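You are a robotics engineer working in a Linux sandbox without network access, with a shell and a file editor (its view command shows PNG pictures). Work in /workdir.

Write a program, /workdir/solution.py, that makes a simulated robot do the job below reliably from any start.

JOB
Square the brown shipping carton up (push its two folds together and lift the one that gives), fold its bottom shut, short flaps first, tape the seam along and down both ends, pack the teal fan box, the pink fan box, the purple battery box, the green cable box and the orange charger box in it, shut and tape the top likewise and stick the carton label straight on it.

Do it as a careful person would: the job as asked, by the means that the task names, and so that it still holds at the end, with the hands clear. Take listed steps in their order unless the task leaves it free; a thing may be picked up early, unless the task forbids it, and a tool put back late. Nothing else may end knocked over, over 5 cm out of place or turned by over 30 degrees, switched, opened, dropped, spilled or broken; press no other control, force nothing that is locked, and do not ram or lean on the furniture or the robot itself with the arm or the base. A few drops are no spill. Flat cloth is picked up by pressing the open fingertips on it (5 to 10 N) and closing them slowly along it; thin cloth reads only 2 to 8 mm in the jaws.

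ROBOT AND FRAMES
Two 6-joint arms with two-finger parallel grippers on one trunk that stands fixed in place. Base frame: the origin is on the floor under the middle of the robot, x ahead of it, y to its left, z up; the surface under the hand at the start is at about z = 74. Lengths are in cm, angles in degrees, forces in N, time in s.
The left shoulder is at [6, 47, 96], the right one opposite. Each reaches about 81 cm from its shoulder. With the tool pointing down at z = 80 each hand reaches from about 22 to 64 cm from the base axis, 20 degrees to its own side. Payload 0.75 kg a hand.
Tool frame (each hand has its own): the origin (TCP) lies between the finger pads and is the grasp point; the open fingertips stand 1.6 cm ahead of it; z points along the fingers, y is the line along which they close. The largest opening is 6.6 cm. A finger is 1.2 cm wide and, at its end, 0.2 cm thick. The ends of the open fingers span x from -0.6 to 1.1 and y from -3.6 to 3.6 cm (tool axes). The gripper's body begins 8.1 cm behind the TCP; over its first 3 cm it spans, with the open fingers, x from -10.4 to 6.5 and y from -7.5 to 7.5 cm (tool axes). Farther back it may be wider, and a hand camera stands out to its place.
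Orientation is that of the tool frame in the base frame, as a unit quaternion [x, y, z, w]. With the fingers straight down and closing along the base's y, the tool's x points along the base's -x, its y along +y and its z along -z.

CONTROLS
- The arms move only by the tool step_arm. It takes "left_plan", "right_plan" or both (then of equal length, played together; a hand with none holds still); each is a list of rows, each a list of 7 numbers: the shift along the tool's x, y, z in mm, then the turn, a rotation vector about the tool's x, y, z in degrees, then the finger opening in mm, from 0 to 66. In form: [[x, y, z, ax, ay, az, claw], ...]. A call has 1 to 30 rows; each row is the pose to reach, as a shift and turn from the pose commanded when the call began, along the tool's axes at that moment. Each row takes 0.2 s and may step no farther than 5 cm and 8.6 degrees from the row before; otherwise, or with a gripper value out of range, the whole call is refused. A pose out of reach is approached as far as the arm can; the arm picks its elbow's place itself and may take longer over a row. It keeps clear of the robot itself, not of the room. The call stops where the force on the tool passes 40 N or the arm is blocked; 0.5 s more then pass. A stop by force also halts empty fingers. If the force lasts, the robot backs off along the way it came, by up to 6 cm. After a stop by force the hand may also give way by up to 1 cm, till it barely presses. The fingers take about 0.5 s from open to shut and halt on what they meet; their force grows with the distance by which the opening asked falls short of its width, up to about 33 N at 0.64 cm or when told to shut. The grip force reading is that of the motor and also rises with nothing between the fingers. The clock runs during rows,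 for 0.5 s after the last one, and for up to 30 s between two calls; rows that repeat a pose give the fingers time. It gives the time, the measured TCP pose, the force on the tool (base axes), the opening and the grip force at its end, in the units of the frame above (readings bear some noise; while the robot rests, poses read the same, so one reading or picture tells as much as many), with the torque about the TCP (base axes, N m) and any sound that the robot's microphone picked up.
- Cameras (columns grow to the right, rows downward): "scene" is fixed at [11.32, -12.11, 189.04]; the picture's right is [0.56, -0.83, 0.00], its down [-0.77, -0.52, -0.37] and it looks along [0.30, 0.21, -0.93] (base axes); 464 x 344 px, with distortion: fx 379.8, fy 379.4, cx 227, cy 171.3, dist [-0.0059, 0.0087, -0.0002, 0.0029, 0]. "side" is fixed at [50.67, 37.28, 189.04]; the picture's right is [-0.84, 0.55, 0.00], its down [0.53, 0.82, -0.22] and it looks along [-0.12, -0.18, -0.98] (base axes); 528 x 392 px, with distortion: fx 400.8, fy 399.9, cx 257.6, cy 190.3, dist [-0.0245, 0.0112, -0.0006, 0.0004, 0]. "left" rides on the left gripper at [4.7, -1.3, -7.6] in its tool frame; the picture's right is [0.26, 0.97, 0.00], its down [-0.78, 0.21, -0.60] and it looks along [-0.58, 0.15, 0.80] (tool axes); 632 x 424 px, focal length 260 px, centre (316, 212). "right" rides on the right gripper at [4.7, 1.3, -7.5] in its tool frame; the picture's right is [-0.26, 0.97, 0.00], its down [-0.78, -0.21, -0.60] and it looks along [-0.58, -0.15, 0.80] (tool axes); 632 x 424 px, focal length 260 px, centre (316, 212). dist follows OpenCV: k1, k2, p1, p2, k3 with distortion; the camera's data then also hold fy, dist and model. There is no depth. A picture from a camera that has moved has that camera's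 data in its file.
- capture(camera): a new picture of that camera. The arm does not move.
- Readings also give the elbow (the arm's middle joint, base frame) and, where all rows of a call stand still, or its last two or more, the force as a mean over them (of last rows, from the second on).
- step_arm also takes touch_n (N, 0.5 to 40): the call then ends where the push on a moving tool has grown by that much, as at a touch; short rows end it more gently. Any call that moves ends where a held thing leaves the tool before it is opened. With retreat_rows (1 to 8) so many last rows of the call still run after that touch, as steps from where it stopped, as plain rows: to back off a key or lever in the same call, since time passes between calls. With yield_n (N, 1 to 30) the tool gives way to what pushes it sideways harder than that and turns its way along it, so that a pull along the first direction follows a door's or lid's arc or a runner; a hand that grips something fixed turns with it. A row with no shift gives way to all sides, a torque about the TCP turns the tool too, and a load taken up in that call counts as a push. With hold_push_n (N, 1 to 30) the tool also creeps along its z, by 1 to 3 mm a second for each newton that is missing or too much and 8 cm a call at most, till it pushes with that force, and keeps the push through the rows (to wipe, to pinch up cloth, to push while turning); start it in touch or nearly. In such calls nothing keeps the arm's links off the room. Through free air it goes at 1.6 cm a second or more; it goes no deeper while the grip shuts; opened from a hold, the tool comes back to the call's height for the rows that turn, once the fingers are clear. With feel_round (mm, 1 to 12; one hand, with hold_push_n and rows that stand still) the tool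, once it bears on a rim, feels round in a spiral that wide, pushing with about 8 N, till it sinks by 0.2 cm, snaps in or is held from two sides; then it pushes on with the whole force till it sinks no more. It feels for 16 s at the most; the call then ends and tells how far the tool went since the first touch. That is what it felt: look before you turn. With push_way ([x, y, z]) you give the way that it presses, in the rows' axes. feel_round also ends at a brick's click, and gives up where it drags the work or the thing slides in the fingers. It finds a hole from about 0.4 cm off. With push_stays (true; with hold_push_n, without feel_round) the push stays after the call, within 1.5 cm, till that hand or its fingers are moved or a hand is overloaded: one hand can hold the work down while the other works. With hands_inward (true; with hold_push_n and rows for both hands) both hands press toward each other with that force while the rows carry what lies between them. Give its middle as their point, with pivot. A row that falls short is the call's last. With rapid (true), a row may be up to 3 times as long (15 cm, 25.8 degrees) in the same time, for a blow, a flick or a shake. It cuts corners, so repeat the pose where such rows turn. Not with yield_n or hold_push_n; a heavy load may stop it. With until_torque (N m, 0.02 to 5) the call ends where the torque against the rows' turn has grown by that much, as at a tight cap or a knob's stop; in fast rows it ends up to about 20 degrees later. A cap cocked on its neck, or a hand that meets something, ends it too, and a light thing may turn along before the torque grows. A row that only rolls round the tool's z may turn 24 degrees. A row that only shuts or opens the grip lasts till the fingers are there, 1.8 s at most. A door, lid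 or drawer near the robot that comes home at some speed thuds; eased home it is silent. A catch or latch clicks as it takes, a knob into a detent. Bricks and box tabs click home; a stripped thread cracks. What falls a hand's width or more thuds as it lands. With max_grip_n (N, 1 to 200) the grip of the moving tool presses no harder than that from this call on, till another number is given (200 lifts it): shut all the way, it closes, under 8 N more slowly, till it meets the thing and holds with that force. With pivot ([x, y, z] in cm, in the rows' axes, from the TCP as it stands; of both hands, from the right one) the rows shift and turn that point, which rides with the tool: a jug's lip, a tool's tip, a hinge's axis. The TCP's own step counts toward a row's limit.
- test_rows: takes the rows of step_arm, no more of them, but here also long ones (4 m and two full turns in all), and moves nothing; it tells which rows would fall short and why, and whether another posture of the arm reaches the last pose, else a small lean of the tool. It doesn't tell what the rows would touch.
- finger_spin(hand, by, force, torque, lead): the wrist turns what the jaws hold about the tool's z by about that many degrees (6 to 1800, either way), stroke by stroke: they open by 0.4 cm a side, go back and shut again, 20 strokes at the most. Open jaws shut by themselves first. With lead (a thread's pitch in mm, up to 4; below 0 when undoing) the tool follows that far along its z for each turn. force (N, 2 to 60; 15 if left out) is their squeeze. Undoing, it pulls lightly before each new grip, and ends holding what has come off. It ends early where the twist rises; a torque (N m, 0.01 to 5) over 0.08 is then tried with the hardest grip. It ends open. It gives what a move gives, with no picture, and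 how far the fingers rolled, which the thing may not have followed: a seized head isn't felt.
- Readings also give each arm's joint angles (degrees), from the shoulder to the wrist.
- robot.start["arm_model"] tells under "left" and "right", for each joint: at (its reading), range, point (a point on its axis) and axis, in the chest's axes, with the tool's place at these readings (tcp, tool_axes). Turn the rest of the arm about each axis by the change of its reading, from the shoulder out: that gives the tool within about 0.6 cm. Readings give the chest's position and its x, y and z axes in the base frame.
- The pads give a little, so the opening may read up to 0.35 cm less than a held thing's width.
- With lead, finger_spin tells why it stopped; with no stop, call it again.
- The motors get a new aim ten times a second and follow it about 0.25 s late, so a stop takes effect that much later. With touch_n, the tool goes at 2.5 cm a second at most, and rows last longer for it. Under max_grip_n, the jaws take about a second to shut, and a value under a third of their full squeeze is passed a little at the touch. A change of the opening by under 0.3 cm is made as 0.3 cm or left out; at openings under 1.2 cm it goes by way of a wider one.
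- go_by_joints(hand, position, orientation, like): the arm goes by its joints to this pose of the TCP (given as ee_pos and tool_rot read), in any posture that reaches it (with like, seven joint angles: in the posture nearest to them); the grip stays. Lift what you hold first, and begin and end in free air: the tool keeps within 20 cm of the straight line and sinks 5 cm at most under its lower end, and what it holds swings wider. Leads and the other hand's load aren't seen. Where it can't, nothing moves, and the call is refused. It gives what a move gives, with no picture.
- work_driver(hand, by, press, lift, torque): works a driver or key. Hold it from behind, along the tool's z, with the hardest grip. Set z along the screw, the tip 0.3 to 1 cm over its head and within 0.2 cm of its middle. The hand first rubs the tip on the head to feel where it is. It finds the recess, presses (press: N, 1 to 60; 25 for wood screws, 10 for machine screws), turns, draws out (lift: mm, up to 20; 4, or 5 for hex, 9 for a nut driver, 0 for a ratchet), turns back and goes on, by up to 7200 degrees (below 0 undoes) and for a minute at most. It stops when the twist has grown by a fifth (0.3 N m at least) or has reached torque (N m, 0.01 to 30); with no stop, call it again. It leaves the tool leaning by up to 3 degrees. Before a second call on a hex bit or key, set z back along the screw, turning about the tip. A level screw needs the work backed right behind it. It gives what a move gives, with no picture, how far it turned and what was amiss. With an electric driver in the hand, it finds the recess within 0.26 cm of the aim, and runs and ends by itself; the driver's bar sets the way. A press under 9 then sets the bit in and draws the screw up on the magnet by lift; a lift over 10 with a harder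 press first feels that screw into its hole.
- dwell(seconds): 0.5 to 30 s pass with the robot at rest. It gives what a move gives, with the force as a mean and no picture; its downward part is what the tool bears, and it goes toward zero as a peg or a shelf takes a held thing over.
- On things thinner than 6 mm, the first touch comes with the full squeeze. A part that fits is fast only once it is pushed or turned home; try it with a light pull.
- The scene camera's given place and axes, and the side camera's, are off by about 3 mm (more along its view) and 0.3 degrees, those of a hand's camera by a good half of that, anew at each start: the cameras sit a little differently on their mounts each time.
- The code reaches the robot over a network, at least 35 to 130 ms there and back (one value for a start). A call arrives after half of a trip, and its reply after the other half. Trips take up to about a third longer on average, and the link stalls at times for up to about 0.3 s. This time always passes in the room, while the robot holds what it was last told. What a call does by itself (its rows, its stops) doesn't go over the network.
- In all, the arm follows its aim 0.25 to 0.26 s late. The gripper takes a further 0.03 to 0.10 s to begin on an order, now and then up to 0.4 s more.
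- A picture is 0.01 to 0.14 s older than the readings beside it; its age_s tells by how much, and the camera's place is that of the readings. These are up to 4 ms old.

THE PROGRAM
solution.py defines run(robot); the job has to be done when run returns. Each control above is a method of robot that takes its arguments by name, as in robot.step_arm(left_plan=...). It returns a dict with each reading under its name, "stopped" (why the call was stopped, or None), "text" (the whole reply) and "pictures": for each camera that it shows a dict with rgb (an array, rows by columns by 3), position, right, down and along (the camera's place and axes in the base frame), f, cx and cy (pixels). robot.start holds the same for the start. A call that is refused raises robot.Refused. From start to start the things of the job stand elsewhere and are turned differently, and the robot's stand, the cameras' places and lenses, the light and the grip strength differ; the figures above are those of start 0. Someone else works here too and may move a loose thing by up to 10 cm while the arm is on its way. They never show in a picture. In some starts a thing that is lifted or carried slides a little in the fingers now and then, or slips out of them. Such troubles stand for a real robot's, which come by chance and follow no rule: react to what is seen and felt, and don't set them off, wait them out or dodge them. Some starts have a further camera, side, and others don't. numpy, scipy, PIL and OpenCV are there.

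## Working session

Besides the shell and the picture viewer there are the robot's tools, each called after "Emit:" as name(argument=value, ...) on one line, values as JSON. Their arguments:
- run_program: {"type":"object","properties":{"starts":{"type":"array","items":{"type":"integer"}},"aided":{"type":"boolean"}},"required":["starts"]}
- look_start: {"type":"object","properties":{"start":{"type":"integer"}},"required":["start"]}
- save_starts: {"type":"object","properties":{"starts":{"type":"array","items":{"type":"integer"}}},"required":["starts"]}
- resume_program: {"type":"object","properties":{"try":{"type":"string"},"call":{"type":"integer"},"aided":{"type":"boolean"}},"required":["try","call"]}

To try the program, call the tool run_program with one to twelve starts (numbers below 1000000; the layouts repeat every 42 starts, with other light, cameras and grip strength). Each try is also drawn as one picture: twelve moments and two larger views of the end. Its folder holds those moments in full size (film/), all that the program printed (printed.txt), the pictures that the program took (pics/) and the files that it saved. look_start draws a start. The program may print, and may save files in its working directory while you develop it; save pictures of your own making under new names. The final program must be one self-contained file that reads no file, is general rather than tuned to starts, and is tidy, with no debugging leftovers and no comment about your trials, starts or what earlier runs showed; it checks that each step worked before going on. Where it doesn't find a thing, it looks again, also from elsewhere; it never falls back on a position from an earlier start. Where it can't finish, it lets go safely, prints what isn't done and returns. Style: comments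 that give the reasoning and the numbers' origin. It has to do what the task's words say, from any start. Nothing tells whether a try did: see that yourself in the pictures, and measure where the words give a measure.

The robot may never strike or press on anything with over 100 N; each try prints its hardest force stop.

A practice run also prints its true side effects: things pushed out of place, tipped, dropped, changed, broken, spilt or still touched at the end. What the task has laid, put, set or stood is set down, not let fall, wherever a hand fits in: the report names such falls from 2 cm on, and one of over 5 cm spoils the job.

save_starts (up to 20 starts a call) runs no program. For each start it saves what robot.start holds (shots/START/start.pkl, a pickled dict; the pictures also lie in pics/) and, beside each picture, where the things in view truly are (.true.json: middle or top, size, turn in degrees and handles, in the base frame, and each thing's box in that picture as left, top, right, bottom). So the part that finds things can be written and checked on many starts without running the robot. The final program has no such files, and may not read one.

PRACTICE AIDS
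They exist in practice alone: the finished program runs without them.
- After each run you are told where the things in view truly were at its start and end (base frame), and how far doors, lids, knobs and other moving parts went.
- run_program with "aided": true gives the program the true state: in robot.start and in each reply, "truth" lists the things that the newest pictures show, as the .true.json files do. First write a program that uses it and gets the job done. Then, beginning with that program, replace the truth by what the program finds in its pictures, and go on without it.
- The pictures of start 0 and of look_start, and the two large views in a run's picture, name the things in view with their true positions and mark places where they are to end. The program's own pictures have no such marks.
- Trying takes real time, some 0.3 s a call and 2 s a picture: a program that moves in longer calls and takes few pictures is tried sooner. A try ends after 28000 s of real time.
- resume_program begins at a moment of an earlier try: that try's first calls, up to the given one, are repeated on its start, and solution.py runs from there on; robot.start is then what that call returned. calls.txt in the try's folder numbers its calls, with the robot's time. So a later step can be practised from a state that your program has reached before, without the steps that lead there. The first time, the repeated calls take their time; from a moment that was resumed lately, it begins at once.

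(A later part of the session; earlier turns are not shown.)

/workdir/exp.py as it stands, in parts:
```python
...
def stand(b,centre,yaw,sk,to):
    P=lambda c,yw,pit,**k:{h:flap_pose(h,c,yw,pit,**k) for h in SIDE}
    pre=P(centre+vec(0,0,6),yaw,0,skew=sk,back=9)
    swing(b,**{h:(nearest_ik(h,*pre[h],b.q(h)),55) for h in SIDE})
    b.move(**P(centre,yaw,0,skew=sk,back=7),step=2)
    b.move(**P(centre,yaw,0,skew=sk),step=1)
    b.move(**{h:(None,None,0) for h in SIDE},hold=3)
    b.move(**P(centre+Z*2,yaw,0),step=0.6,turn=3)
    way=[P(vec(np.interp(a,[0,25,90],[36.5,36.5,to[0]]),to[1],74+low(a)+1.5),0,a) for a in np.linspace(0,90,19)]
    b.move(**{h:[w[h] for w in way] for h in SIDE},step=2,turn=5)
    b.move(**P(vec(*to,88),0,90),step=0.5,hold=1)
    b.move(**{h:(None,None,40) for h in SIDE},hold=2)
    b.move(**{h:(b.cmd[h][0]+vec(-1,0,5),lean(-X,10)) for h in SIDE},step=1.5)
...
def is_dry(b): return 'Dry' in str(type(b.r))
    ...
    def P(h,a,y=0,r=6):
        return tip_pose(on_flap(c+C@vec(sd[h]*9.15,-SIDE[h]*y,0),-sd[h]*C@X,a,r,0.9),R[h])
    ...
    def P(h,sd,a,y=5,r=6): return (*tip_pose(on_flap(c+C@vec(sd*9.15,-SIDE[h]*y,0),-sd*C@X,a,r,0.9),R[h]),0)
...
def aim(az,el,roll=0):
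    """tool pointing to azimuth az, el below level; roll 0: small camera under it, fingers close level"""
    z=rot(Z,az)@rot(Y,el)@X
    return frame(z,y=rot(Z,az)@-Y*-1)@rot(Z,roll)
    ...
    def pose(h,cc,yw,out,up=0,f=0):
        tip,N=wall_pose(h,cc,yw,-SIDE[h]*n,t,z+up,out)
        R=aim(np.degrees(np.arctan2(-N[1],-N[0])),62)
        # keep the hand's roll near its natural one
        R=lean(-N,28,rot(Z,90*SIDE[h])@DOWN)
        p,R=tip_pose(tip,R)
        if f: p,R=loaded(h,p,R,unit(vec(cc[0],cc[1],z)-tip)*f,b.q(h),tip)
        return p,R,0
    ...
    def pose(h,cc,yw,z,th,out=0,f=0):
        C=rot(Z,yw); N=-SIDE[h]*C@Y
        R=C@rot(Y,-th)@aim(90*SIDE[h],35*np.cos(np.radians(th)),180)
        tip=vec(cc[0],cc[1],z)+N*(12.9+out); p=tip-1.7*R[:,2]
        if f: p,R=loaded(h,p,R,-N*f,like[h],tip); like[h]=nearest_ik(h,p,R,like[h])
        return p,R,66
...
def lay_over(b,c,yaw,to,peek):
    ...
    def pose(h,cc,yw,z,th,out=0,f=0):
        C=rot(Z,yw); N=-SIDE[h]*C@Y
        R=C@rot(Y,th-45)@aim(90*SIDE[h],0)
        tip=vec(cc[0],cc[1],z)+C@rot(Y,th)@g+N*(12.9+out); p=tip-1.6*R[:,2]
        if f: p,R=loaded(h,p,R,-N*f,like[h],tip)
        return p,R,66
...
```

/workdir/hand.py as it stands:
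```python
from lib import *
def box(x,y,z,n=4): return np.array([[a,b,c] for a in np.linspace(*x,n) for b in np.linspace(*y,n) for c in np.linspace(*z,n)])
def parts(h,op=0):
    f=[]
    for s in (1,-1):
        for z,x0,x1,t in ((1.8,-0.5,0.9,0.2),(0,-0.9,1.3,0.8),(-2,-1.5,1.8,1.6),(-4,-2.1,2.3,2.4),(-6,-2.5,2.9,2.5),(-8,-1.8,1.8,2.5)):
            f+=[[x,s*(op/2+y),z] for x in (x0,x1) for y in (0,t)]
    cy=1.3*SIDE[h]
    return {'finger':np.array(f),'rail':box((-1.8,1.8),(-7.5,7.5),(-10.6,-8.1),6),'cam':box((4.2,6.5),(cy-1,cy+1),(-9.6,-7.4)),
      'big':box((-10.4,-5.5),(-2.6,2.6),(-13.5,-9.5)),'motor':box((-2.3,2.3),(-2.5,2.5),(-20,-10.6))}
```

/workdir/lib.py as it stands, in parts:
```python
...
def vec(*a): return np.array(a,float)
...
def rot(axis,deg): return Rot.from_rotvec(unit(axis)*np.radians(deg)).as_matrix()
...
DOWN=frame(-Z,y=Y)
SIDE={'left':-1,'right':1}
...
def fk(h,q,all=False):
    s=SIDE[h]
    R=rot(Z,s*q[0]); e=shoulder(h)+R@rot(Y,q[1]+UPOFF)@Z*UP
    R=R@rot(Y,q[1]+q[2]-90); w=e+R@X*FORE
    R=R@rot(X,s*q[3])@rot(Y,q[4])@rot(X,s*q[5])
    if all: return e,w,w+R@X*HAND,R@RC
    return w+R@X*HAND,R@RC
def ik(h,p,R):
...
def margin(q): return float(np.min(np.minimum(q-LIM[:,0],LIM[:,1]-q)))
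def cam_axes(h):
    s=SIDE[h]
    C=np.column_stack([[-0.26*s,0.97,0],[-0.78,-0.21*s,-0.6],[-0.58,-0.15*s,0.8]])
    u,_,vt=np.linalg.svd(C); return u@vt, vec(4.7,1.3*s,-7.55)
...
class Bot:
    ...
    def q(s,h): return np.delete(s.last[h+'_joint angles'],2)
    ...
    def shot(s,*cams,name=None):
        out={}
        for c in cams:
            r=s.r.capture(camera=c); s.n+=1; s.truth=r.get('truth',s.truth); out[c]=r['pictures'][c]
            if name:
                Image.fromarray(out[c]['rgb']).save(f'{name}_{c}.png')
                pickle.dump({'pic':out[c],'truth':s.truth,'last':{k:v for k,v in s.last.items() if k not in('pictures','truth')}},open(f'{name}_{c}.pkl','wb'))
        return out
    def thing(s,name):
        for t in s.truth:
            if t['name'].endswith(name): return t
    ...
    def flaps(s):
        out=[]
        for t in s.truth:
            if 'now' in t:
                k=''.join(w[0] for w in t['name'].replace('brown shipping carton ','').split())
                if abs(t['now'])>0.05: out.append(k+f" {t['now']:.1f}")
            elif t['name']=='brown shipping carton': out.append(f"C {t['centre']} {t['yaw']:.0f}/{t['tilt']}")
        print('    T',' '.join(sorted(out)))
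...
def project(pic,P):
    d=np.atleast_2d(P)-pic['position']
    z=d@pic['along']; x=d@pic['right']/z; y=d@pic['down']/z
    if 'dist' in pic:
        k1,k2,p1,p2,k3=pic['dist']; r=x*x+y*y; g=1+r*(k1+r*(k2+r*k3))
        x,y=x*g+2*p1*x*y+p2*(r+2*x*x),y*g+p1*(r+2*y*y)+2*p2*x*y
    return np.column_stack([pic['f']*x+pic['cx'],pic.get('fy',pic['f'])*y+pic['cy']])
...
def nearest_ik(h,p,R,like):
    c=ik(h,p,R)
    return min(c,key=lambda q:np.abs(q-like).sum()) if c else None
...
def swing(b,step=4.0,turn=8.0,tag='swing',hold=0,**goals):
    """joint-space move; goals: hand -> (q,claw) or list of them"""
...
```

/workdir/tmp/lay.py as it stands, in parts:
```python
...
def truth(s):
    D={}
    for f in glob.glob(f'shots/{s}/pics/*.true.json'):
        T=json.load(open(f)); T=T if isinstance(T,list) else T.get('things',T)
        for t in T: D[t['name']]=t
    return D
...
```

```bash
cd /workdir && python3 - <<'E'
import re
s=open('exp.py').read()
s=s.replace("swing(b,**{h:(nearest_ik(h,*pre[h],b.q(h)),55) for h in SIDE})","swing(b,**{h:(ik(h,*pre[h])[0],55) for h in SIDE})")
s=s.replace("R=C@rot(Y,th-45)@aim(90*SIDE[h],0)\n","R=C@rot(X,-SIDE[h]*6)@rot(Y,th+10)@aim(90*SIDE[h],0)\n")
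open('exp.py','w').write(s)
E
cat > solution.py <<'E'
import sys
sys.path.insert(0,'/workdir')
from exp import *
def run(robot):
    b=Bot(robot); b.quiet=False
    def peek(n,cams=('scene','side')):
        b.shot(*cams,name=n); b.flaps()
    lay_over(b,vec(30.5,3.7,0),0,vec(38,5,0),peek)
    t=b.thing('shipping carton')
    c=vec(*t['centre'][:2],83.3) if not is_dry(b) else vec(38,5,83.3)
    yaw=(t['yaw']+180)%180-90 if not is_dry(b) else 0
    print(t)
    stand(b,c,yaw,0,(33,7)); peek('s')
E
python3 dry.py 056
```

```text
dry ok 30 calls 37 s; last call of runs/056_start13 194 270.5 s capturecall 25 right ['21:reach', '22:reach'] 2 [ 37.46  -5.02 100.73]
call 26 right ['0:reach', '1:reach'] 5 [37.48 -5.02 99.18]
call 27 right ['0:reach', '1:reach'] 3 [37.48 -5.02 99.18]
call 28 right ['0:reach', '1:reach'] 4 [ 36.43  -5.01 104.18]
```

```bash
cd /workdir && sed -i 's/vec(38,5,0),peek/vec(38,2,0),peek/; s/vec(38,5,83.3)/vec(38,2,83.3)/; s/(33,7)/(32,1)/' solution.py && python3 dry.py 056; tail -30 runs/056_start13/calls.txt | head -8
```

```text
dry ok 30 calls 36 s; last call of runs/056_start13 194 270.5 s capture
165 236.2 s step_arm
166 236.3 s capture
167 239.4 s step_arm
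168 243.4 s step_arm
169 245.2 s step_arm
170 245.2 s capture
171 250.4 s step_arm
172 252.4 s step_arm
```

Emit:
resume_program(try="056_start13", call=170, aided=true)

```text
start 13: the program ran to its end; ended at 286 s after 30 calls; force stops 0; side effects: none; picture: runs/060_start13/film.png
truly, at the start (base frame, cm): brown shipping carton middle [31.7, 21.4, 74.2], turned -85.0 degrees; teal fan box middle [54.3, 35.9, 77.3], turned 176.0 degrees; brown shipping carton inside top [27.3, 21.0, 83.3], turned -85.0 degrees; pink fan box middle [52.5, 50.7, 77.3], turned -108.0 degrees; purple battery box middle [24.6, 47.3, 75.2], turned 79.0 degrees; green cable box middle [35.6, 38.8, 75.2], turned -166.0 degrees; orange charger box middle [32.9, 48.0, 75.7], turned -128.0 degrees; carton label middle [59.6, -34.6, 81.5], turned -96.0 degrees; brown shipping carton back wall middle [33.1, 3.4, 75.2], turned to 178.0 degrees (shut 90.0, open 0.0); brown shipping carton back bottom flap middle [23.5, 2.7, 75.2], turned to 0.0 degrees (shut 90.0, open 0.0); brown shipping carton right wall middle [33.4, -0.1, 74.5], turned to 2.0 degrees (shut 90.0, open 0.0); brown shipping carton right bottom flap middle [24.2, -0.8, 74.5], turned to -0.0 degrees (shut 90.0, open 0.0); brown shipping carton back top flap middle [42.7, 4.2, 75.2], turned to 0.0 degrees (shut 90.0, open 0.0); brown shipping carton right top flap middle [42.6, 0.7, 74.5], turned to -0.0 degrees (shut 90.0, open 0.0); brown shipping carton front bottom flap middle [22.1, 20.6, 74.2], turned to 0.0 degrees (shut 90.0, open 0.0); brown shipping carton left wall middle [31.4, 24.9, 74.9], turned to 2.0 degrees (shut 90.0, open 0.0)
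truly, at the end (base frame, cm): brown shipping carton middle [23.0, -1.7, 79.2], turned 85.0 degrees; teal fan box middle [54.7, 35.8, 77.3], turned 177.0 degrees; brown shipping carton inside top [32.1, -2.6, 74.8], turned 85.0 degrees; pink fan box middle [52.5, 50.7, 77.3], turned -108.0 degrees; purple battery box middle [24.6, 47.3, 75.2], turned 79.0 degrees; green cable box middle [35.6, 38.8, 75.2], turned -166.0 degrees; orange charger box middle [32.9, 48.0, 75.7], turned -128.0 degrees; carton label middle [59.6, -34.6, 81.5], turned -96.0 degrees; brown shipping carton right top flap middle [33.3, 10.1, 88.5], turned to -0.1 degrees (shut 90.0, open 0.0); brown shipping carton left top flap middle [30.9, -15.2, 88.5], turned to -0.3 degrees (shut 90.0, open 0.0); brown shipping carton back top flap middle [41.3, -3.3, 88.9], turned to -0.9 degrees (shut 90.0, open 0.0); brown shipping carton front top flap middle [23.0, -1.7, 88.9], turned to 0.9 degrees (shut 90.0, open 0.0); brown shipping carton right wall middle [33.3, 10.1, 79.2], turned to 89.3 degrees (shut 90.0, open 0.0); brown shipping carton left wall middle [30.9, -15.1, 79.2], turned to 89.3 degrees (shut 90.0, open 0.0); brown shipping carton back wall middle [41.3, -3.3, 79.3], turned to 90.7 degrees (shut 90.0, open 0.0); brown shipping carton left bottom flap middle [31.3, -10.6, 74.6], turned to 89.8 degrees (shut 90.0, open 0.0)
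truly, parts that move: brown shipping carton back wall turns from 90 (shut) to 0 (open) degrees: 178 at the start, 90.7 to 178 on the way, 90.7 at the end; brown shipping carton back bottom flap turns from 90 (shut) to 0 (open) degrees: 0 at the start, 0 to 90.1 on the way, 90 at the end; brown shipping carton right wall turns from 90 (shut) to 0 (open) degrees: 2 at the start, 2 to 89.3 on the way, 89.3 at the end; brown shipping carton right bottom flap turns from 90 (shut) to 0 (open) degrees: -0 at the start, -0 to 89.9 on the way, 89.8 at the end; brown shipping carton back top flap turns from 90 (shut) to 0 (open) degrees: 0 at the start, -1.1 to 0 on the way, -0.9 at the end; brown shipping carton right top flap turns from 90 (shut) to 0 (open) degrees: -0 at the start, -3.4 to -0 on the way, -0.1 at the end; brown shipping carton front bottom flap turns from 90 (shut) to 0 (open) degrees: 0 at the start, 0 to 90.2 on the way, 90.2 at the end; brown shipping carton left wall turns from 90 (shut) to 0 (open) degrees: 2 at the start, 2 to 89.3 on the way, 89.3 at the end
1 bw 90.8 lbf 89.9 lw 89.2 rbf 89.9 rw 89.2
#9  L p[38.8 16.2 92.9] e[1.4 1.4 1.3] r[-1 -1 3] F[-4 12 4] op 6.6/0 R p[38.6 -12.3 91.8] e[1.4 -1.5 0.1] r[-0 -1 -2] F[-3 -13 -1] op 6.6/1
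    T C [37.9, 0.8, 79.0] 87/4 bbf 90.1 bw 90.7 lbf 89.9 lw 89.3 rbf 89.9 rw 89.3
#12  L p[39.0 16.1 89.1] e[1.7 1.4 1.4] r[-1 -1 3] F[-4 12 7] op 6.6/1 R p[38.7 -12.3 88.0] e[1.4 -1.6 0.3] r[-0 -0 -2] F[-4 -13 0] op 6.6/1
    T C [38.0, 0.8, 75.1] 87/4 bbf 90.1 bw 90.7 lbf 89.9 lw 89.3 rbf 89.9 rw 89.3
#15  L p[38.9 19.2 88.5] e[0.2 -0.3 0.3] r[-1 -0 -0] F[3 -2 -4] op 6.6/0 R p[38.7 -15.3 88.2] e[0.1 0.2 0.0] r[1 -0 -0] F[2 1 -4] op 6.6/0
#16  L p[38.4 22.6 103.2] e[-0.2 0.1 0.0] r[-1 0 -0] F[0 -1 -2] op 6.6/0 R p[38.5 -18.6 103.0] e[-0.1 -0.1 -0.2] r[1 0 0] F[1 0 -4] op 6.6/0
    T C [38.3, 1.7, 74.2] 87/0 btf -1.1 bw 90.7 lbf 89.9 lw 89.3 rbf 89.9 rw 89.3
{'name': 'brown shipping carton', 'centre': [38.3, 1.7, 74.2], 'size': [25.0, 10.1, 0.4], 'yaw': 87.0, 'tilt': 0, 'foot_top_z': [74.0, 74.3]}
#19 swing L p[21.1 18.4 95.6] e[0.2 -0.1 0.3] r[-1 -1 0] F[0 -2 -1] op 5.5/0 R p[19.9 -13.1 95.5] e[0.2 -0.3 0.4] r[1 -1 -0] F[0 -3 -0] op 5.5/0
#20 swing L p[19.5 15.0 97.9] e[0.2 -0.0 0.3] r[-1 -1 0] F[0 -4 -1] op 5.5/0 R p[18.2 -9.9 97.9] e[0.2 -0.3 0.3] r[1 -1 -0] F[2 -4 0] op 5.5/0
#21  L p[21.3 14.7 91.6] e[0.2 -0.2 0.9] r[-1 -1 0] F[-0 -0 1] op 5.5/0 R p[20.1 -9.7 91.5] e[0.3 -0.1 0.8] r[1 -1 -0] F[-1 1 2] op 5.5/0
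#22  L p[27.8 14.6 88.7] e[0.3 0.0 0.9] r[-1 -1 0] F[-1 3 2] op 5.5/0 R p[26.3 -9.8 88.7] e[0.2 0.1 0.9] r[1 -1 -0] F[-1 0 2] op 5.5/0
#23  L p[27.6 14.2 88.7] e[0.1 -0.4 0.9] r[0 -2 -1] F[-1 -1 1] op 0.3/33 R p[26.0 -9.4 88.7] e[-0.2 0.5 0.9] r[-0 -1 2] F[0 4 1] op 0.3/34
#24  L p[27.4 14.2 89.9] e[-0.0 -0.4 0.1] r[1 -1 -1] F[2 -4 -4] op 0.3/33 R p[25.9 -9.5 89.7] e[-0.3 0.5 -0.1] r[-1 -1 2] F[1 6 -3] op 0.2/33
#25  L p[36.4 13.7 101.8] e[-0.1 0.4 0.8] r[-1 -1 -1] F[-6 7 -3] op 0.3/33 R p[36.8 -11.8 101.7] e[0.3 -0.5 0.7] r[0 -1 0] F[-5 -7 -1] op 0.2/33
#26  L p[36.5 13.6 100.6] e[0.0 0.3 1.1] r[-1 -1 -0] F[1 1 1] op 0.3/33 R p[37.0 -11.8 100.1] e[0.5 -0.5 0.6] r[1 -1 0] F[4 -0 1] op 0.2/33
#27  L p[36.6 13.5 100.6] e[0.1 0.2 1.1] r[-1 -1 -0] F[-0 -0 1] op 4.0/0 R p[36.6 -11.4 100.1] e[0.1 -0.1 0.6] r[1 -1 -0] F[3 2 0] op 3.9/0
#28  L p[35.7 13.3 104.7] e[0.2 -0.0 0.2] r[-0 0 -0] F[6 -5 3] op 4.0/0 R p[35.6 -11.4 104.2] e[0.1 -0.1 -0.3] r[0 0 0] F[6 6 3] op 3.9/0
    T C [23.0, -1.7, 79.2] 85/90 btf -0.9 bw 90.7 ftf 0.9 lbf 89.8 ltf -0.3 lw 89.3 rtf -0.1 rw 89.3
```

View /workdir/runs/060_start13/film.png

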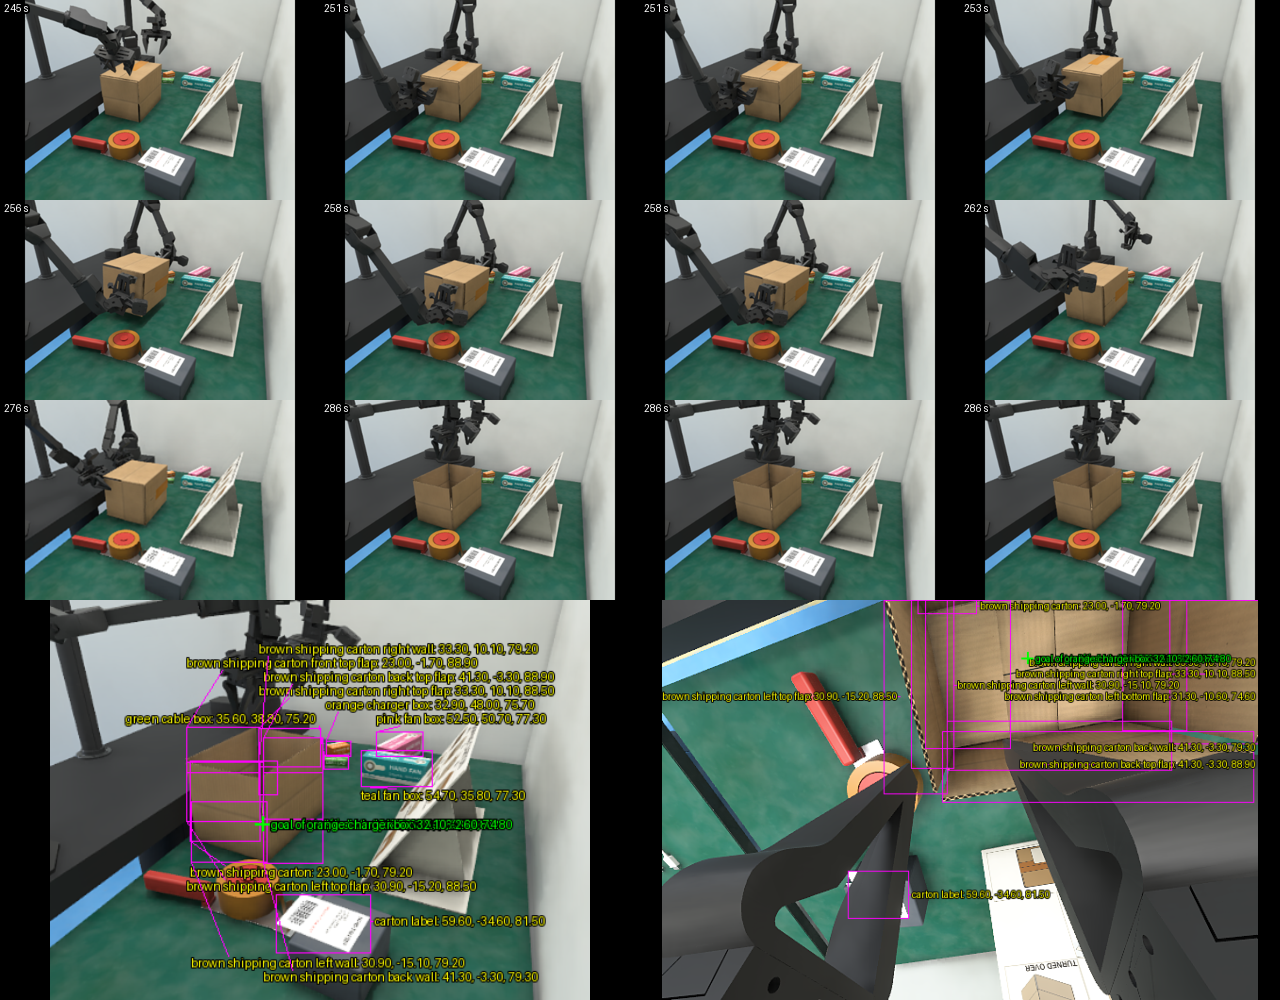

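```bash
cd /workdir && cat tmp/lay.py | head -20; ls shots/0 shots/0/pics; cat shots/0/pics/000_left.json; python3 -c "
import json
for c in ('left','right'):
  d=json.load(open(f'shots/0/pics/000_{c}.true.json'))
  for t in d['things']: print(c,{k:v for k,v in t.items() if k not in('moves','shut_open','handles')})
"
```

```text
import sys; sys.path.insert(0,'/workdir')
from lib import *
import cv2,glob
def truth(s):
    D={}
    for f in glob.glob(f'shots/{s}/pics/*.true.json'):
        T=json.load(open(f)); T=T if isinstance(T,list) else T.get('things',T)
        for t in T: D[t['name']]=t
    return D
if __name__=='__main__':
    out=[]; k=2.0
    for s in range(42):
        D=truth(s); im=np.full((int(62*k),int(130*k),3),255,np.uint8)
        P=lambda p:(int((65-p[1])*k),int((76-p[0])*k))
        def rect(c,yaw,a,bb,col):
            G=rot(Z,yaw); pts=[P(vec(c[0],c[1],0)+G@vec(i*a/2,j*bb/2,0)) for i,j in((1,1),(1,-1),(-1,-1),(-1,1))]
            cv2.polylines(im,[np.array(pts)],True,col,1)
        for n,t in D.items():
            if 'gun' in n: rect(t['centre'],t['yaw'],30.7,12.5,(255,0,0))
            elif 'label' in n: rect(t['centre'],t['yaw'],*t['size'][:2],(0,0,255))
shots/0:
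pics
start.pkl

shots/0/pics:
000_left.json
000_left.png
000_left.true.json
000_right.json
000_right.png
000_right.true.json
000_scene.json
000_scene.png
000_scene.true.json
000_side.json
000_side.png
000_side.true.json
{"position": [23.13, 38.18, 114.24], "right": [-0.2548, 0.9669, 0.0055], "down": [0.7817, 0.2027, 0.5898], "along": [0.5692, 0.1546, -0.8076], "f": 259.6, "cx": 316.0, "cy": 212.0, "age_s": 0.044}left {'name': 'brown shipping carton', 'centre': [40.9, 17.8, 74.2], 'size': [25.0, 10.1, 0.4], 'yaw': -93.0, 'tilt': 0, 'foot_top_z': [74.0, 74.3], 'box': [120, 85, 254, 177]}
left {'name': 'teal fan box', 'centre': [38.7, 37.8, 77.3], 'size': [18.4, 5.9, 6.6], 'yaw': -7.0, 'tilt': 0, 'foot_top_z': [74.0, 80.6], 'box': [261, 77, 338, 215]}
left {'name': 'brown shipping carton inside', 'top': [36.4, 18.0, 83.3], 'size': [23.8, 16.8], 'yaw': -93.0}
left {'name': 'pink fan box', 'centre': [48.0, 48.9, 77.3], 'size': [18.4, 5.9, 6.6], 'yaw': 175.0, 'tilt': 0, 'foot_top_z': [74.0, 80.6], 'box': [318, 154, 393, 264]}
left {'name': 'purple battery box', 'centre': [23.4, 54.9, 75.2], 'size': [7.2, 4.0, 2.4], 'yaw': -101.0, 'tilt': 0, 'foot_top_z': [74.0, 76.4], 'box': [412, 32, 483, 91]}
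left {'name': 'green cable box', 'centre': [45.5, 59.1, 75.2], 'size': [7.2, 4.0, 2.4], 'yaw': 5.0, 'tilt': 0, 'foot_top_z': [74.0, 76.4], 'box': [390, 183, 424, 223]}
left {'name': 'orange charger box', 'centre': [31.3, 58.6, 75.7], 'size': [7.0, 4.2, 3.4], 'yaw': -82.0, 'tilt': 0, 'foot_top_z': [74.0, 77.4], 'box': [414, 109, 479, 148]}
left {'name': 'carton label', 'centre': [45.5, -39.3, 81.5], 'size': [7.6, 11.4, 0.0], 'yaw': -68.0, 'tilt': 0, 'foot_top_z': [81.4, 81.6]}
left {'name': 'brown shipping carton back bottom flap', 'centre': [30.4, 0.3, 75.2], 'axis': [-0.05, -1.0, 0.0], 'pivot': [34.9, 0.0, 75.2], 'now': 0.0, 'box': [0, 0, 121, 87]}
left {'name': 'brown shipping carton back wall', 'centre': [40.0, -0.2, 75.2], 'axis': [-1.0, 0.05, 0.0], 'pivot': [39.4, -12.7, 75.0], 'now': 178.0, 'box': [0, 57, 131, 147]}
left {'name': 'brown shipping carton front bottom flap', 'centre': [31.3, 18.2, 74.2], 'axis': [0.05, 1.0, 0.0], 'pivot': [35.8, 18.0, 74.2], 'now': 0.0, 'box': [84, 0, 259, 115]}
left {'name': 'brown shipping carton left bottom flap', 'centre': [31.8, 21.7, 74.9], 'axis': [-0.05, -1.0, 0.03], 'pivot': [36.4, 21.5, 74.9], 'now': 0.0, 'box': [112, 13, 258, 123]}
left {'name': 'brown shipping carton back top flap', 'centre': [49.6, -0.7, 75.2], 'axis': [0.05, 1.0, 0.0], 'pivot': [45.1, -0.5, 75.2], 'now': 0.0, 'box': [0, 124, 102, 155]}
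left {'name': 'brown shipping carton left wall', 'centre': [41.1, 21.3, 74.9], 'axis': [-1.0, 0.05, 0.0], 'pivot': [40.6, 12.3, 75.0], 'now': 2.0, 'box': [123, 91, 253, 177]}
left {'name': 'brown shipping carton front top flap', 'centre': [50.5, 17.3, 74.2], 'axis': [-0.05, -1.0, 0.0], 'pivot': [46.0, 17.5, 74.2], 'now': 0.0}
left {'name': 'red tape gun', 'centre': [39.1, -21.9, 76.9], 'size': [30.7, 12.5, 5.8], 'yaw': 2.0, 'tilt': 0, 'foot_top_z': [74.0, 79.8]}
right {'name': 'brown shipping carton', 'centre': [40.9, 17.8, 74.2], 'size': [25.0, 10.1, 0.4], 'yaw': -93.0, 'tilt': 0, 'foot_top_z': [74.0, 74.3]}
right {'name': 'teal fan box', 'centre': [38.7, 37.8, 77.3], 'size': [18.4, 5.9, 6.6], 'yaw': -7.0, 'tilt': 0, 'foot_top_z': [74.0, 80.6], 'box': [601, 84, 632, 146]}
right {'name': 'brown shipping carton inside', 'top': [36.4, 18.0, 83.3], 'size': [23.8, 16.8], 'yaw': -93.0}
right {'name': 'pink fan box', 'centre': [48.0, 48.9, 77.3], 'size': [18.4, 5.9, 6.6], 'yaw': 175.0, 'tilt': 0, 'foot_top_z': [74.0, 80.6]}
right {'name': 'purple battery box', 'centre': [23.4, 54.9, 75.2], 'size': [7.2, 4.0, 2.4], 'yaw': -101.0, 'tilt': 0, 'foot_top_z': [74.0, 76.4]}
right {'name': 'green cable box', 'centre': [45.5, 59.1, 75.2], 'size': [7.2, 4.0, 2.4], 'yaw': 5.0, 'tilt': 0, 'foot_top_z': [74.0, 76.4]}
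right {'name': 'orange charger box', 'centre': [31.3, 58.6, 75.7], 'size': [7.0, 4.2, 3.4], 'yaw': -82.0, 'tilt': 0, 'foot_top_z': [74.0, 77.4]}
right {'name': 'carton label', 'centre': [45.5, -39.3, 81.5], 'size': [7.6, 11.4, 0.0], 'yaw': -68.0, 'tilt': 0, 'foot_top_z': [81.4, 81.6], 'box': [12, 258, 53, 277]}
right {'name': 'brown shipping carton back bottom flap', 'centre': [30.4, 0.3, 75.2], 'axis': [-0.05, -1.0, 0.0], 'pivot': [34.9, 0.0, 75.2], 'now': 0.0, 'box': [175, 41, 409, 168]}
right {'name': 'brown shipping carton back wall', 'centre': [40.0, -0.2, 75.2], 'axis': [-1.0, 0.05, 0.0], 'pivot': [39.4, -12.7, 75.0], 'now': 178.0, 'box': [207, 135, 411, 231]}
right {'name': 'brown shipping carton front bottom flap', 'centre': [31.3, 18.2, 74.2], 'axis': [0.05, 1.0, 0.0], 'pivot': [35.8, 18.0, 74.2], 'now': 0.0, 'box': [341, 0, 613, 131]}
right {'name': 'brown shipping carton left bottom flap', 'centre': [31.8, 21.7, 74.9], 'axis': [-0.05, -1.0, 0.03], 'pivot': [36.4, 21.5, 74.9], 'now': 0.0, 'box': [413, 0, 617, 133]}
right {'name': 'brown shipping carton back top flap', 'centre': [49.6, -0.7, 75.2], 'axis': [0.05, 1.0, 0.0], 'pivot': [45.1, -0.5, 75.2], 'now': 0.0, 'box': [239, 208, 408, 273]}
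right {'name': 'brown shipping carton left wall', 'centre': [41.1, 21.3, 74.9], 'axis': [-1.0, 0.05, 0.0], 'pivot': [40.6, 12.3, 75.0], 'now': 2.0, 'box': [410, 105, 582, 205]}
right {'name': 'brown shipping carton front top flap', 'centre': [50.5, 17.3, 74.2], 'axis': [-0.05, -1.0, 0.0], 'pivot': [46.0, 17.5, 74.2], 'now': 0.0, 'box': [407, 205, 412, 252]}
right {'name': 'red tape gun', 'centre': [39.1, -21.9, 76.9], 'size': [30.7, 12.5, 5.8], 'yaw': 2.0, 'tilt': 0, 'foot_top_z': [74.0, 79.8], 'box': [41, 105, 196, 276]}
```

```bash
cd /workdir && cat > tmp/cal_prog.py <<'E'
import sys
sys.path.insert(0,'/workdir')
from exp import *
from hand import parts
def clear(h,q):
    e,w,p,R=fk(h,q,True); P=np.vstack(list(parts(h,6.6).values()))@R.T+p
    return P[:,2].min()>85 and w[2]>92 and P[:,0].max()<56 and (P[P[:,0]<20,2]>90).all()
def run(robot):
    b=Bot(robot); b.quiet=True
    rng=np.random.default_rng(1); out=[]
    T=[t for t in b.truth if 'centre' in t and ('box' in t['name'] or 'label' in t['name'] or 'back' in t['name'])]
    pts=np.array([t['centre'] for t in T])
    park={h:ik(h,vec(26,-SIDE[h]*50,112),DOWN)[0] for h in SIDE}
    swing(b,**{h:(park[h],66) for h in SIDE})
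    for h in SIDE:
        C,o=cam_axes(h); q0=park[h]
        for k in range(26):
            while True:
                p=vec(rng.uniform(22,48),-SIDE[h]*rng.uniform(-8,50),rng.uniform(88,108))
                R=rot(Z,rng.uniform(0,360)); R=rot(R@X,rng.uniform(0,75))@rot(Z,rng.uniform(-170,170))@DOWN
                s=ik(h,p,R)
                if not s or margin(s[0])<8 or s[0][4]<20 or s[0][2]<15: continue
                d=(pts-(p+R@o))@R@C; uv=d[:,:2]/d[:,2:]*260
                ok=(d[:,2]>0)&(d[:,2]<55)&(np.abs(uv[:,0])<270)&(uv[:,1]>-180)&(uv[:,1]<0)
                if ok.sum()<(4 if h=='left' else 3): continue
                if all(clear(h,q0+(s[0]-q0)*t) for t in np.linspace(0,1,15)): break
            q0=s[0]; swing(b,hold=1,**{h:(q0,66)})
            pic=b.shot(h)[h]
            out.append({'h':h,'q':b.q(h),'qc':q0,'pose':b.pose(h),'pic':pic,'truth':b.truth})
        swing(b,**{h:(park[h],66)})
    out.append({'fixed':b.shot('scene'),'truth':b.truth}); out.append({'fixed':b.shot('side'),'truth':b.truth})
    pickle.dump(out,open('cal.pkl','wb'))
E
cp tmp/cal_prog.py solution.py
```

```text
(no output)
```

Emit:
run_program(starts=[0,13,5], aided=true)

```text
start 0: the program ran to its end; ended at 252 s after 117 calls; force stops 0; side effects: none; picture: runs/061_start0/film.png
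truly, at the start (base frame, cm): brown shipping carton middle [40.9, 17.8, 74.2], turned -93.0 degrees; teal fan box middle [38.7, 37.8, 77.3], turned -7.0 degrees; brown shipping carton inside top [36.4, 18.0, 83.3], turned -93.0 degrees; pink fan box middle [48.0, 48.9, 77.3], turned 175.0 degrees; purple battery box middle [23.4, 54.9, 75.2], turned -101.0 degrees; green cable box middle [45.5, 59.1, 75.2], turned 5.0 degrees; orange charger box middle [31.3, 58.6, 75.7], turned -82.0 degrees; carton label middle [45.5, -39.3, 81.5], turned -68.0 degrees; brown shipping carton back bottom flap middle [30.4, 0.3, 75.2], turned to 0.0 degrees (shut 90.0, open 0.0); brown shipping carton back wall middle [40.0, -0.2, 75.2], turned to 178.0 degrees (shut 90.0, open 0.0); brown shipping carton front bottom flap middle [31.3, 18.2, 74.2], turned to 0.0 degrees (shut 90.0, open 0.0); brown shipping carton left bottom flap middle [31.8, 21.7, 74.9], turned to 0.0 degrees (shut 90.0, open 0.0); brown shipping carton back top flap middle [49.6, -0.7, 75.2], turned to 0.0 degrees (shut 90.0, open 0.0); brown shipping carton left wall middle [41.1, 21.3, 74.9], turned to 2.0 degrees (shut 90.0, open 0.0); brown shipping carton front top flap middle [50.5, 17.3, 74.2], turned to 0.0 degrees (shut 90.0, open 0.0); red tape gun middle [39.1, -21.9, 76.9], turned 2.0 degrees
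truly, at the end (base frame, cm): teal fan box middle [38.7, 37.8, 77.3], turned -7.0 degrees; brown shipping carton inside top [36.4, 18.0, 83.3], turned -93.0 degrees; pink fan box middle [48.0, 48.9, 77.3], turned 175.0 degrees; purple battery box middle [23.4, 54.9, 75.2], turned -101.0 degrees; green cable box middle [45.5, 59.1, 75.2], turned 5.0 degrees; orange charger box middle [31.3, 58.6, 75.7], turned -82.0 degrees; carton label middle [45.5, -39.3, 81.5], turned -68.0 degrees; label feeder middle [47.9, -38.4, 77.7], turned -68.0 degrees
truly, parts that move: brown shipping carton back bottom flap turns from 90 (shut) to 0 (open) degrees: 0 at the start, 0 to 0 on the way, 0 at the end; brown shipping carton back wall turns from 90 (shut) to 0 (open) degrees: 178 at the start, 178 to 178 on the way, 178 at the end; brown shipping carton front bottom flap turns from 90 (shut) to 0 (open) degrees: 0 at the start, 0 to 0 on the way, 0 at the end; brown shipping carton left bottom flap turns from 90 (shut) to 0 (open) degrees: 0 at the start, 0 to 0 on the way, 0 at the end; brown shipping carton back top flap turns from 90 (shut) to 0 (open) degrees: 0 at the start, 0 to 0 on the way, 0 at the end; brown shipping carton left wall turns from 90 (shut) to 0 (open) degrees: 2 at the start, 2 to 2 on the way, 2 at the end; brown shipping carton front top flap turns from 90 (shut) to 0 (open) degrees: 0 at the start, 0 to 0 on the way, 0 at the end; brown shipping carton left top flap turns from 90 (shut) to 0 (open) degrees: 0 at the start, 0 to 0 on the way, 0 at the end

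start 13: the program ran to its end; ended at 228 s after 112 calls; force stops 0; side effects: none; picture: runs/061_start13/film.png
truly, at the start (base frame, cm): brown shipping carton middle [31.7, 21.4, 74.2], turned -85.0 degrees; teal fan box middle [54.3, 35.9, 77.3], turned 176.0 degrees; brown shipping carton inside top [27.3, 21.0, 83.3], turned -85.0 degrees; pink fan box middle [52.5, 50.7, 77.3], turned -108.0 degrees; purple battery box middle [24.6, 47.3, 75.2], turned 79.0 degrees; green cable box middle [35.6, 38.8, 75.2], turned -166.0 degrees; orange charger box middle [32.9, 48.0, 75.7], turned -128.0 degrees; carton label middle [59.6, -34.6, 81.5], turned -96.0 degrees; brown shipping carton back wall middle [33.1, 3.4, 75.2], turned to 178.0 degrees (shut 90.0, open 0.0); brown shipping carton back bottom flap middle [23.5, 2.7, 75.2], turned to 0.0 degrees (shut 90.0, open 0.0); brown shipping carton right wall middle [33.4, -0.1, 74.5], turned to 2.0 degrees (shut 90.0, open 0.0); brown shipping carton right bottom flap middle [24.2, -0.8, 74.5], turned to -0.0 degrees (shut 90.0, open 0.0); brown shipping carton back top flap middle [42.7, 4.2, 75.2], turned to 0.0 degrees (shut 90.0, open 0.0); brown shipping carton right top flap middle [42.6, 0.7, 74.5], turned to -0.0 degrees (shut 90.0, open 0.0); brown shipping carton front bottom flap middle [22.1, 20.6, 74.2], turned to 0.0 degrees (shut 90.0, open 0.0); brown shipping carton left wall middle [31.4, 24.9, 74.9], turned to 2.0 degrees (shut 90.0, open 0.0)
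truly, at the end (base frame, cm): teal fan box middle [54.3, 35.9, 77.3], turned 176.0 degrees; brown shipping carton inside top [27.3, 21.0, 83.3], turned -85.0 degrees; pink fan box middle [52.5, 50.7, 77.3], turned -108.0 degrees; purple battery box middle [24.6, 47.3, 75.2], turned 79.0 degrees; green cable box middle [35.6, 38.8, 75.2], turned -166.0 degrees; orange charger box middle [32.9, 48.0, 75.7], turned -128.0 degrees; carton label middle [59.6, -34.6, 81.5], turned -96.0 degrees; red tape gun middle [39.1, -28.4, 76.9], turned 11.0 degrees; brown shipping carton left wall middle [31.4, 24.9, 74.9], turned to 2.0 degrees (shut 90.0, open 0.0)
truly, parts that move: brown shipping carton back wall turns from 90 (shut) to 0 (open) degrees: 178 at the start, 178 to 178 on the way, 178 at the end; brown shipping carton back bottom flap turns from 90 (shut) to 0 (open) degrees: 0 at the start, 0 to 0 on the way, 0 at the end; brown shipping carton right wall turns from 90 (shut) to 0 (open) degrees: 2 at the start, 2 to 2 on the way, 2 at the end; brown shipping carton right bottom flap turns from 90 (shut) to 0 (open) degrees: -0 at the start, -0 to -0 on the way, -0 at the end; brown shipping carton back top flap turns from 90 (shut) to 0 (open) degrees: 0 at the start, 0 to 0 on the way, 0 at the end; brown shipping carton right top flap turns from 90 (shut) to 0 (open) degrees: -0 at the start, -0 to -0 on the way, -0 at the end; brown shipping carton front bottom flap turns from 90 (shut) to 0 (open) degrees: 0 at the start, 0 to 0 on the way, 0 at the end; brown shipping carton left wall turns from 90 (shut) to 0 (open) degrees: 2 at the start, 2 to 2 on the way, 2 at the end

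start 5: the program ran to its end; ended at 261 s after 116 calls; force stops 0; side effects: none; picture: runs/061_start5/film.png
truly, at the start (base frame, cm): brown shipping carton middle [39.0, 14.0, 74.2], turned -90.0 degrees; teal fan box middle [55.5, 41.6, 77.3], turned -13.0 degrees; brown shipping carton inside top [34.5, 14.0, 83.3], turned -90.0 degrees; pink fan box middle [33.2, 44.3, 77.3], turned 2.0 degrees; purple battery box middle [51.7, 30.7, 75.2], turned 22.0 degrees; green cable box middle [28.0, 53.7, 75.2], turned 99.0 degrees; orange charger box middle [45.2, 53.6, 75.7], turned -165.0 degrees; carton label middle [49.5, -39.0, 81.5], turned -90.0 degrees; brown shipping carton back wall middle [39.0, -4.0, 75.2], turned to 178.0 degrees (shut 90.0, open 0.0); brown shipping carton back bottom flap middle [29.4, -4.0, 75.2], turned to 0.0 degrees (shut 90.0, open 0.0); brown shipping carton right wall middle [39.0, -7.5, 74.5], turned to 2.0 degrees (shut 90.0, open 0.0); brown shipping carton right bottom flap middle [29.8, -7.5, 74.5], turned to -0.0 degrees (shut 90.0, open 0.0); brown shipping carton back top flap middle [48.6, -4.0, 75.2], turned to 0.0 degrees (shut 90.0, open 0.0); brown shipping carton front bottom flap middle [29.4, 14.0, 74.2], turned to 0.0 degrees (shut 90.0, open 0.0); brown shipping carton left wall middle [39.0, 17.5, 74.9], turned to 2.0 degrees (shut 90.0, open 0.0); brown shipping carton left bottom flap middle [29.8, 17.5, 74.9], turned to 0.0 degrees (shut 90.0, open 0.0)
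truly, at the end (base frame, cm): teal fan box middle [55.5, 41.6, 77.3], turned -13.0 degrees; brown shipping carton inside top [34.5, 14.0, 83.3], turned -90.0 degrees; pink fan box middle [33.2, 44.3, 77.3], turned 2.0 degrees; purple battery box middle [51.7, 30.7, 75.2], turned 22.0 degrees; green cable box middle [28.0, 53.7, 75.2], turned 99.0 degrees; orange charger box middle [45.2, 53.6, 75.7], turned -165.0 degrees; carton label middle [49.5, -39.0, 81.5], turned -90.0 degrees; label feeder middle [52.1, -39.0, 77.7], turned -90.0 degrees
truly, parts that move: brown shipping carton back wall turns from 90 (shut) to 0 (open) degrees: 178 at the start, 178 to 178 on the way, 178 at the end; brown shipping carton back bottom flap turns from 90 (shut) to 0 (open) degrees: 0 at the start, 0 to 0 on the way, 0 at the end; brown shipping carton right wall turns from 90 (shut) to 0 (open) degrees: 2 at the start, 2 to 2 on the way, 2 at the end; brown shipping carton right bottom flap turns from 90 (shut) to 0 (open) degrees: -0 at the start, -0 to -0 on the way, -0 at the end; brown shipping carton back top flap turns from 90 (shut) to 0 (open) degrees: 0 at the start, 0 to 0 on the way, 0 at the end; brown shipping carton front bottom flap turns from 90 (shut) to 0 (open) degrees: 0 at the start, 0 to 0 on the way, 0 at the end; brown shipping carton left wall turns from 90 (shut) to 0 (open) degrees: 2 at the start, 2 to 2 on the way, 2 at the end; brown shipping carton left bottom flap turns from 90 (shut) to 0 (open) degrees: 0 at the start, 0 to 0 on the way, 0 at the end
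```

```bash
cd /workdir && cat > tmp/calfit.py <<'E'
import sys; sys.path.insert(0,'/workdir'); sys.path.insert(0,'/workdir/tmp')
from lib import *
from lay import truth
from scipy.optimize import least_squares
def corners(t,D):
    n=t['name']
    if n.endswith(' box') or n=='carton label' or n=='label feeder':
        s=np.array(t['size'])/2; G=rot(Z,t['yaw'])
    elif 'back' in n:
        G=rot(Z,D['brown shipping carton']['yaw']); s=vec(12.5,5.05 if 'wall' in n else 4.55,0.17)
        if 'wall' in n: s[0]=12.6
    else: return None
    return np.array([np.array(t['centre'])+G@(s*[i,j,k]) for i in(1,-1) for j in(1,-1) for k in(1,-1)])
def fit(pic,T,D):
    H,W=pic['rgb'].shape[:2]; obs=[]
    for t in T:
        P=corners(t,D)
        if P is None or 'box' not in t: continue
        obs.append((P,np.array(t['box'],float)))
    R0=np.column_stack([pic['right'],pic['down'],pic['along']]); p0=np.array(pic['position'])
    def res(x):
        R=Rot.from_rotvec(np.radians(x[:3])).as_matrix()@R0
        c=dict(pic,position=p0+x[3:],right=R[:,0],down=R[:,1],along=R[:,2]); out=[]
        for P,bx in obs:
            if ((P-c['position'])@c['along']).min()<2: continue
            uv=project(c,P); m=np.r_[uv.min(0),uv.max(0)]
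            if (bx[:2]<=0).any() or bx[2]>=W or bx[3]>=H: continue
            out.append(m-bx)
        return np.concatenate(out+[x[3:]*0.2]) 
    obs=[o for o in obs if ((o[0]-p0)@R0[:,2]).min()>5]
    x=np.zeros(6)
    for sc in (20,6,2,0.8):
        r=least_squares(res,x,loss='cauchy',f_scale=sc); x=r.x
    e=r.fun[:-3]; good=np.abs(e)<1.3
    J=r.jac; cov=np.linalg.inv(J.T@J)*0.25
    return x,good.sum(),len(e),np.sqrt(np.diag(cov)),R0,p0,J
if __name__=='__main__':
    A={}
    for s in (0,13,5):
        L=pickle.load(open(f'runs/061_start{s}/cal.pkl','rb')); D=truth(s); A[s]=[]
        for l in L:
            if 'fixed' in l:
                for n,pic in l['fixed'].items(): x,g,m,sd,*_=fit(pic,l['truth'],D); print(s,n,x,g,m,sd)
                continue
            try: x,g,m,sd,R0,p0,J=fit(l['pic'],l['truth'],D)
            except Exception as e: continue
            p,R=l['pose']; dR=Rot.from_rotvec(np.radians(x[:3])).as_matrix()
            tcp=p0+x[3:]+dR@(p-p0)
            if g>=10:
                A[s].append(dict(h=l['h'],q=l['q'],qc=l['qc'],x=x,J=J,p0=p0,R0=R0,pose=l['pose'],g=g,sd=sd))
                if s==0: print(s,l['h'][0],l['q'].round().astype(int),'rot',x[:3].round(1),'tool',(R.T@x[:3]).round(1),'tcp',(tcp-p).round(1),g,m,sd.max().round(1))
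        print(s,[sum(a['h']==h for a in A[s]) for h in SIDE])
    pickle.dump(A,open('tmp/calA.pkl','wb'))
E
python3 tmp/calfit.py
```

```text
Traceback (most recent call last):
  File "/workdir/tmp/calfit.py", line 43, in <module>
    for n,pic in l['fixed'].items(): x,g,m,sd,*_=fit(pic,l['truth'],D); print(s,n,x,g,m,sd)
                                                 ~~~^^^^^^^^^^^^^^^^^^
  File "/workdir/tmp/calfit.py", line 35, in fit
    J=r.jac; cov=np.linalg.inv(J.T@J)*0.25
                 ~~~~~~~~~~~~~^^^^^^^
numpy.linalg.LinAlgError: Singular matrix
```

```bash
cd /workdir && sed -i 's/np.linalg.inv(J.T@J)/np.linalg.inv(J.T@J+1e-6*np.eye(6))/' tmp/calfit.py && python3 tmp/calfit.py
```

```text
0 scene [0. 0. 0. 0. 0. 0.] 0 0 [500.  500.  500.    2.5   2.5   2.5]
0 side [0. 0. 0. 0. 0. 0.] 0 0 [500.  500.  500.    2.5   2.5   2.5]
0 [0, 0]
13 scene [0. 0. 0. 0. 0. 0.] 0 0 [500.  500.  500.    2.5   2.5   2.5]
13 side [0. 0. 0. 0. 0. 0.] 0 0 [500.  500.  500.    2.5   2.5   2.5]
13 [0, 0]
5 scene [0. 0. 0. 0. 0. 0.] 0 0 [500.  500.  500.    2.5   2.5   2.5]
5 side [0. 0. 0. 0. 0. 0.] 0 0 [500.  500.  500.    2.5   2.5   2.5]
5 [0, 0]
```

```bash
cd /workdir && python3 -c "
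import pickle
L=pickle.load(open('runs/061_start0/cal.pkl','rb'))
for t in L[0]['truth'][:4]: print(t)
print(L[0]['pic'].keys())"; ls runs/061_start0/pics | head -8; ls runs/061_start0/pics | wc -l
```

```text
{'name': 'teal fan box', 'centre': [38.7, 37.8, 77.3], 'size': [18.4, 5.9, 6.6], 'yaw': -7.0, 'tilt': 0, 'foot_top_z': [74.0, 80.6]}
{'name': 'brown shipping carton inside', 'top': [36.4, 18.0, 83.3], 'size': [23.8, 16.8], 'yaw': -93.0}
{'name': 'pink fan box', 'centre': [48.0, 48.9, 77.3], 'size': [18.4, 5.9, 6.6], 'yaw': 175.0, 'tilt': 0, 'foot_top_z': [74.0, 80.6]}
{'name': 'purple battery box', 'centre': [23.4, 54.9, 75.2], 'size': [7.2, 4.0, 2.4], 'yaw': -101.0, 'tilt': 0, 'foot_top_z': [74.0, 76.4]}
dict_keys(['position', 'right', 'down', 'along', 'f', 'cx', 'cy', 'age_s', 'rgb'])
000_left.json
000_left.png
000_right.json
000_right.png
000_scene.json
000_scene.png
000_side.json
000_side.png
116
```

```bash
cd /workdir && python3 -c "
import pickle,numpy as np
from PIL import Image
L=pickle.load(open('runs/061_start0/cal.pkl','rb'))
I=[L[i]['pic']['rgb'] for i in (0,1,2,30,31,32)]
Image.fromarray(np.vstack([np.hstack(I[:3]),np.hstack(I[3:])])).save('tmp/m1.png')"; python3 -c "import cv2;print(cv2.__version__,hasattr(cv2,'SIFT_create'))"
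```

```text
4.12.0 True
```

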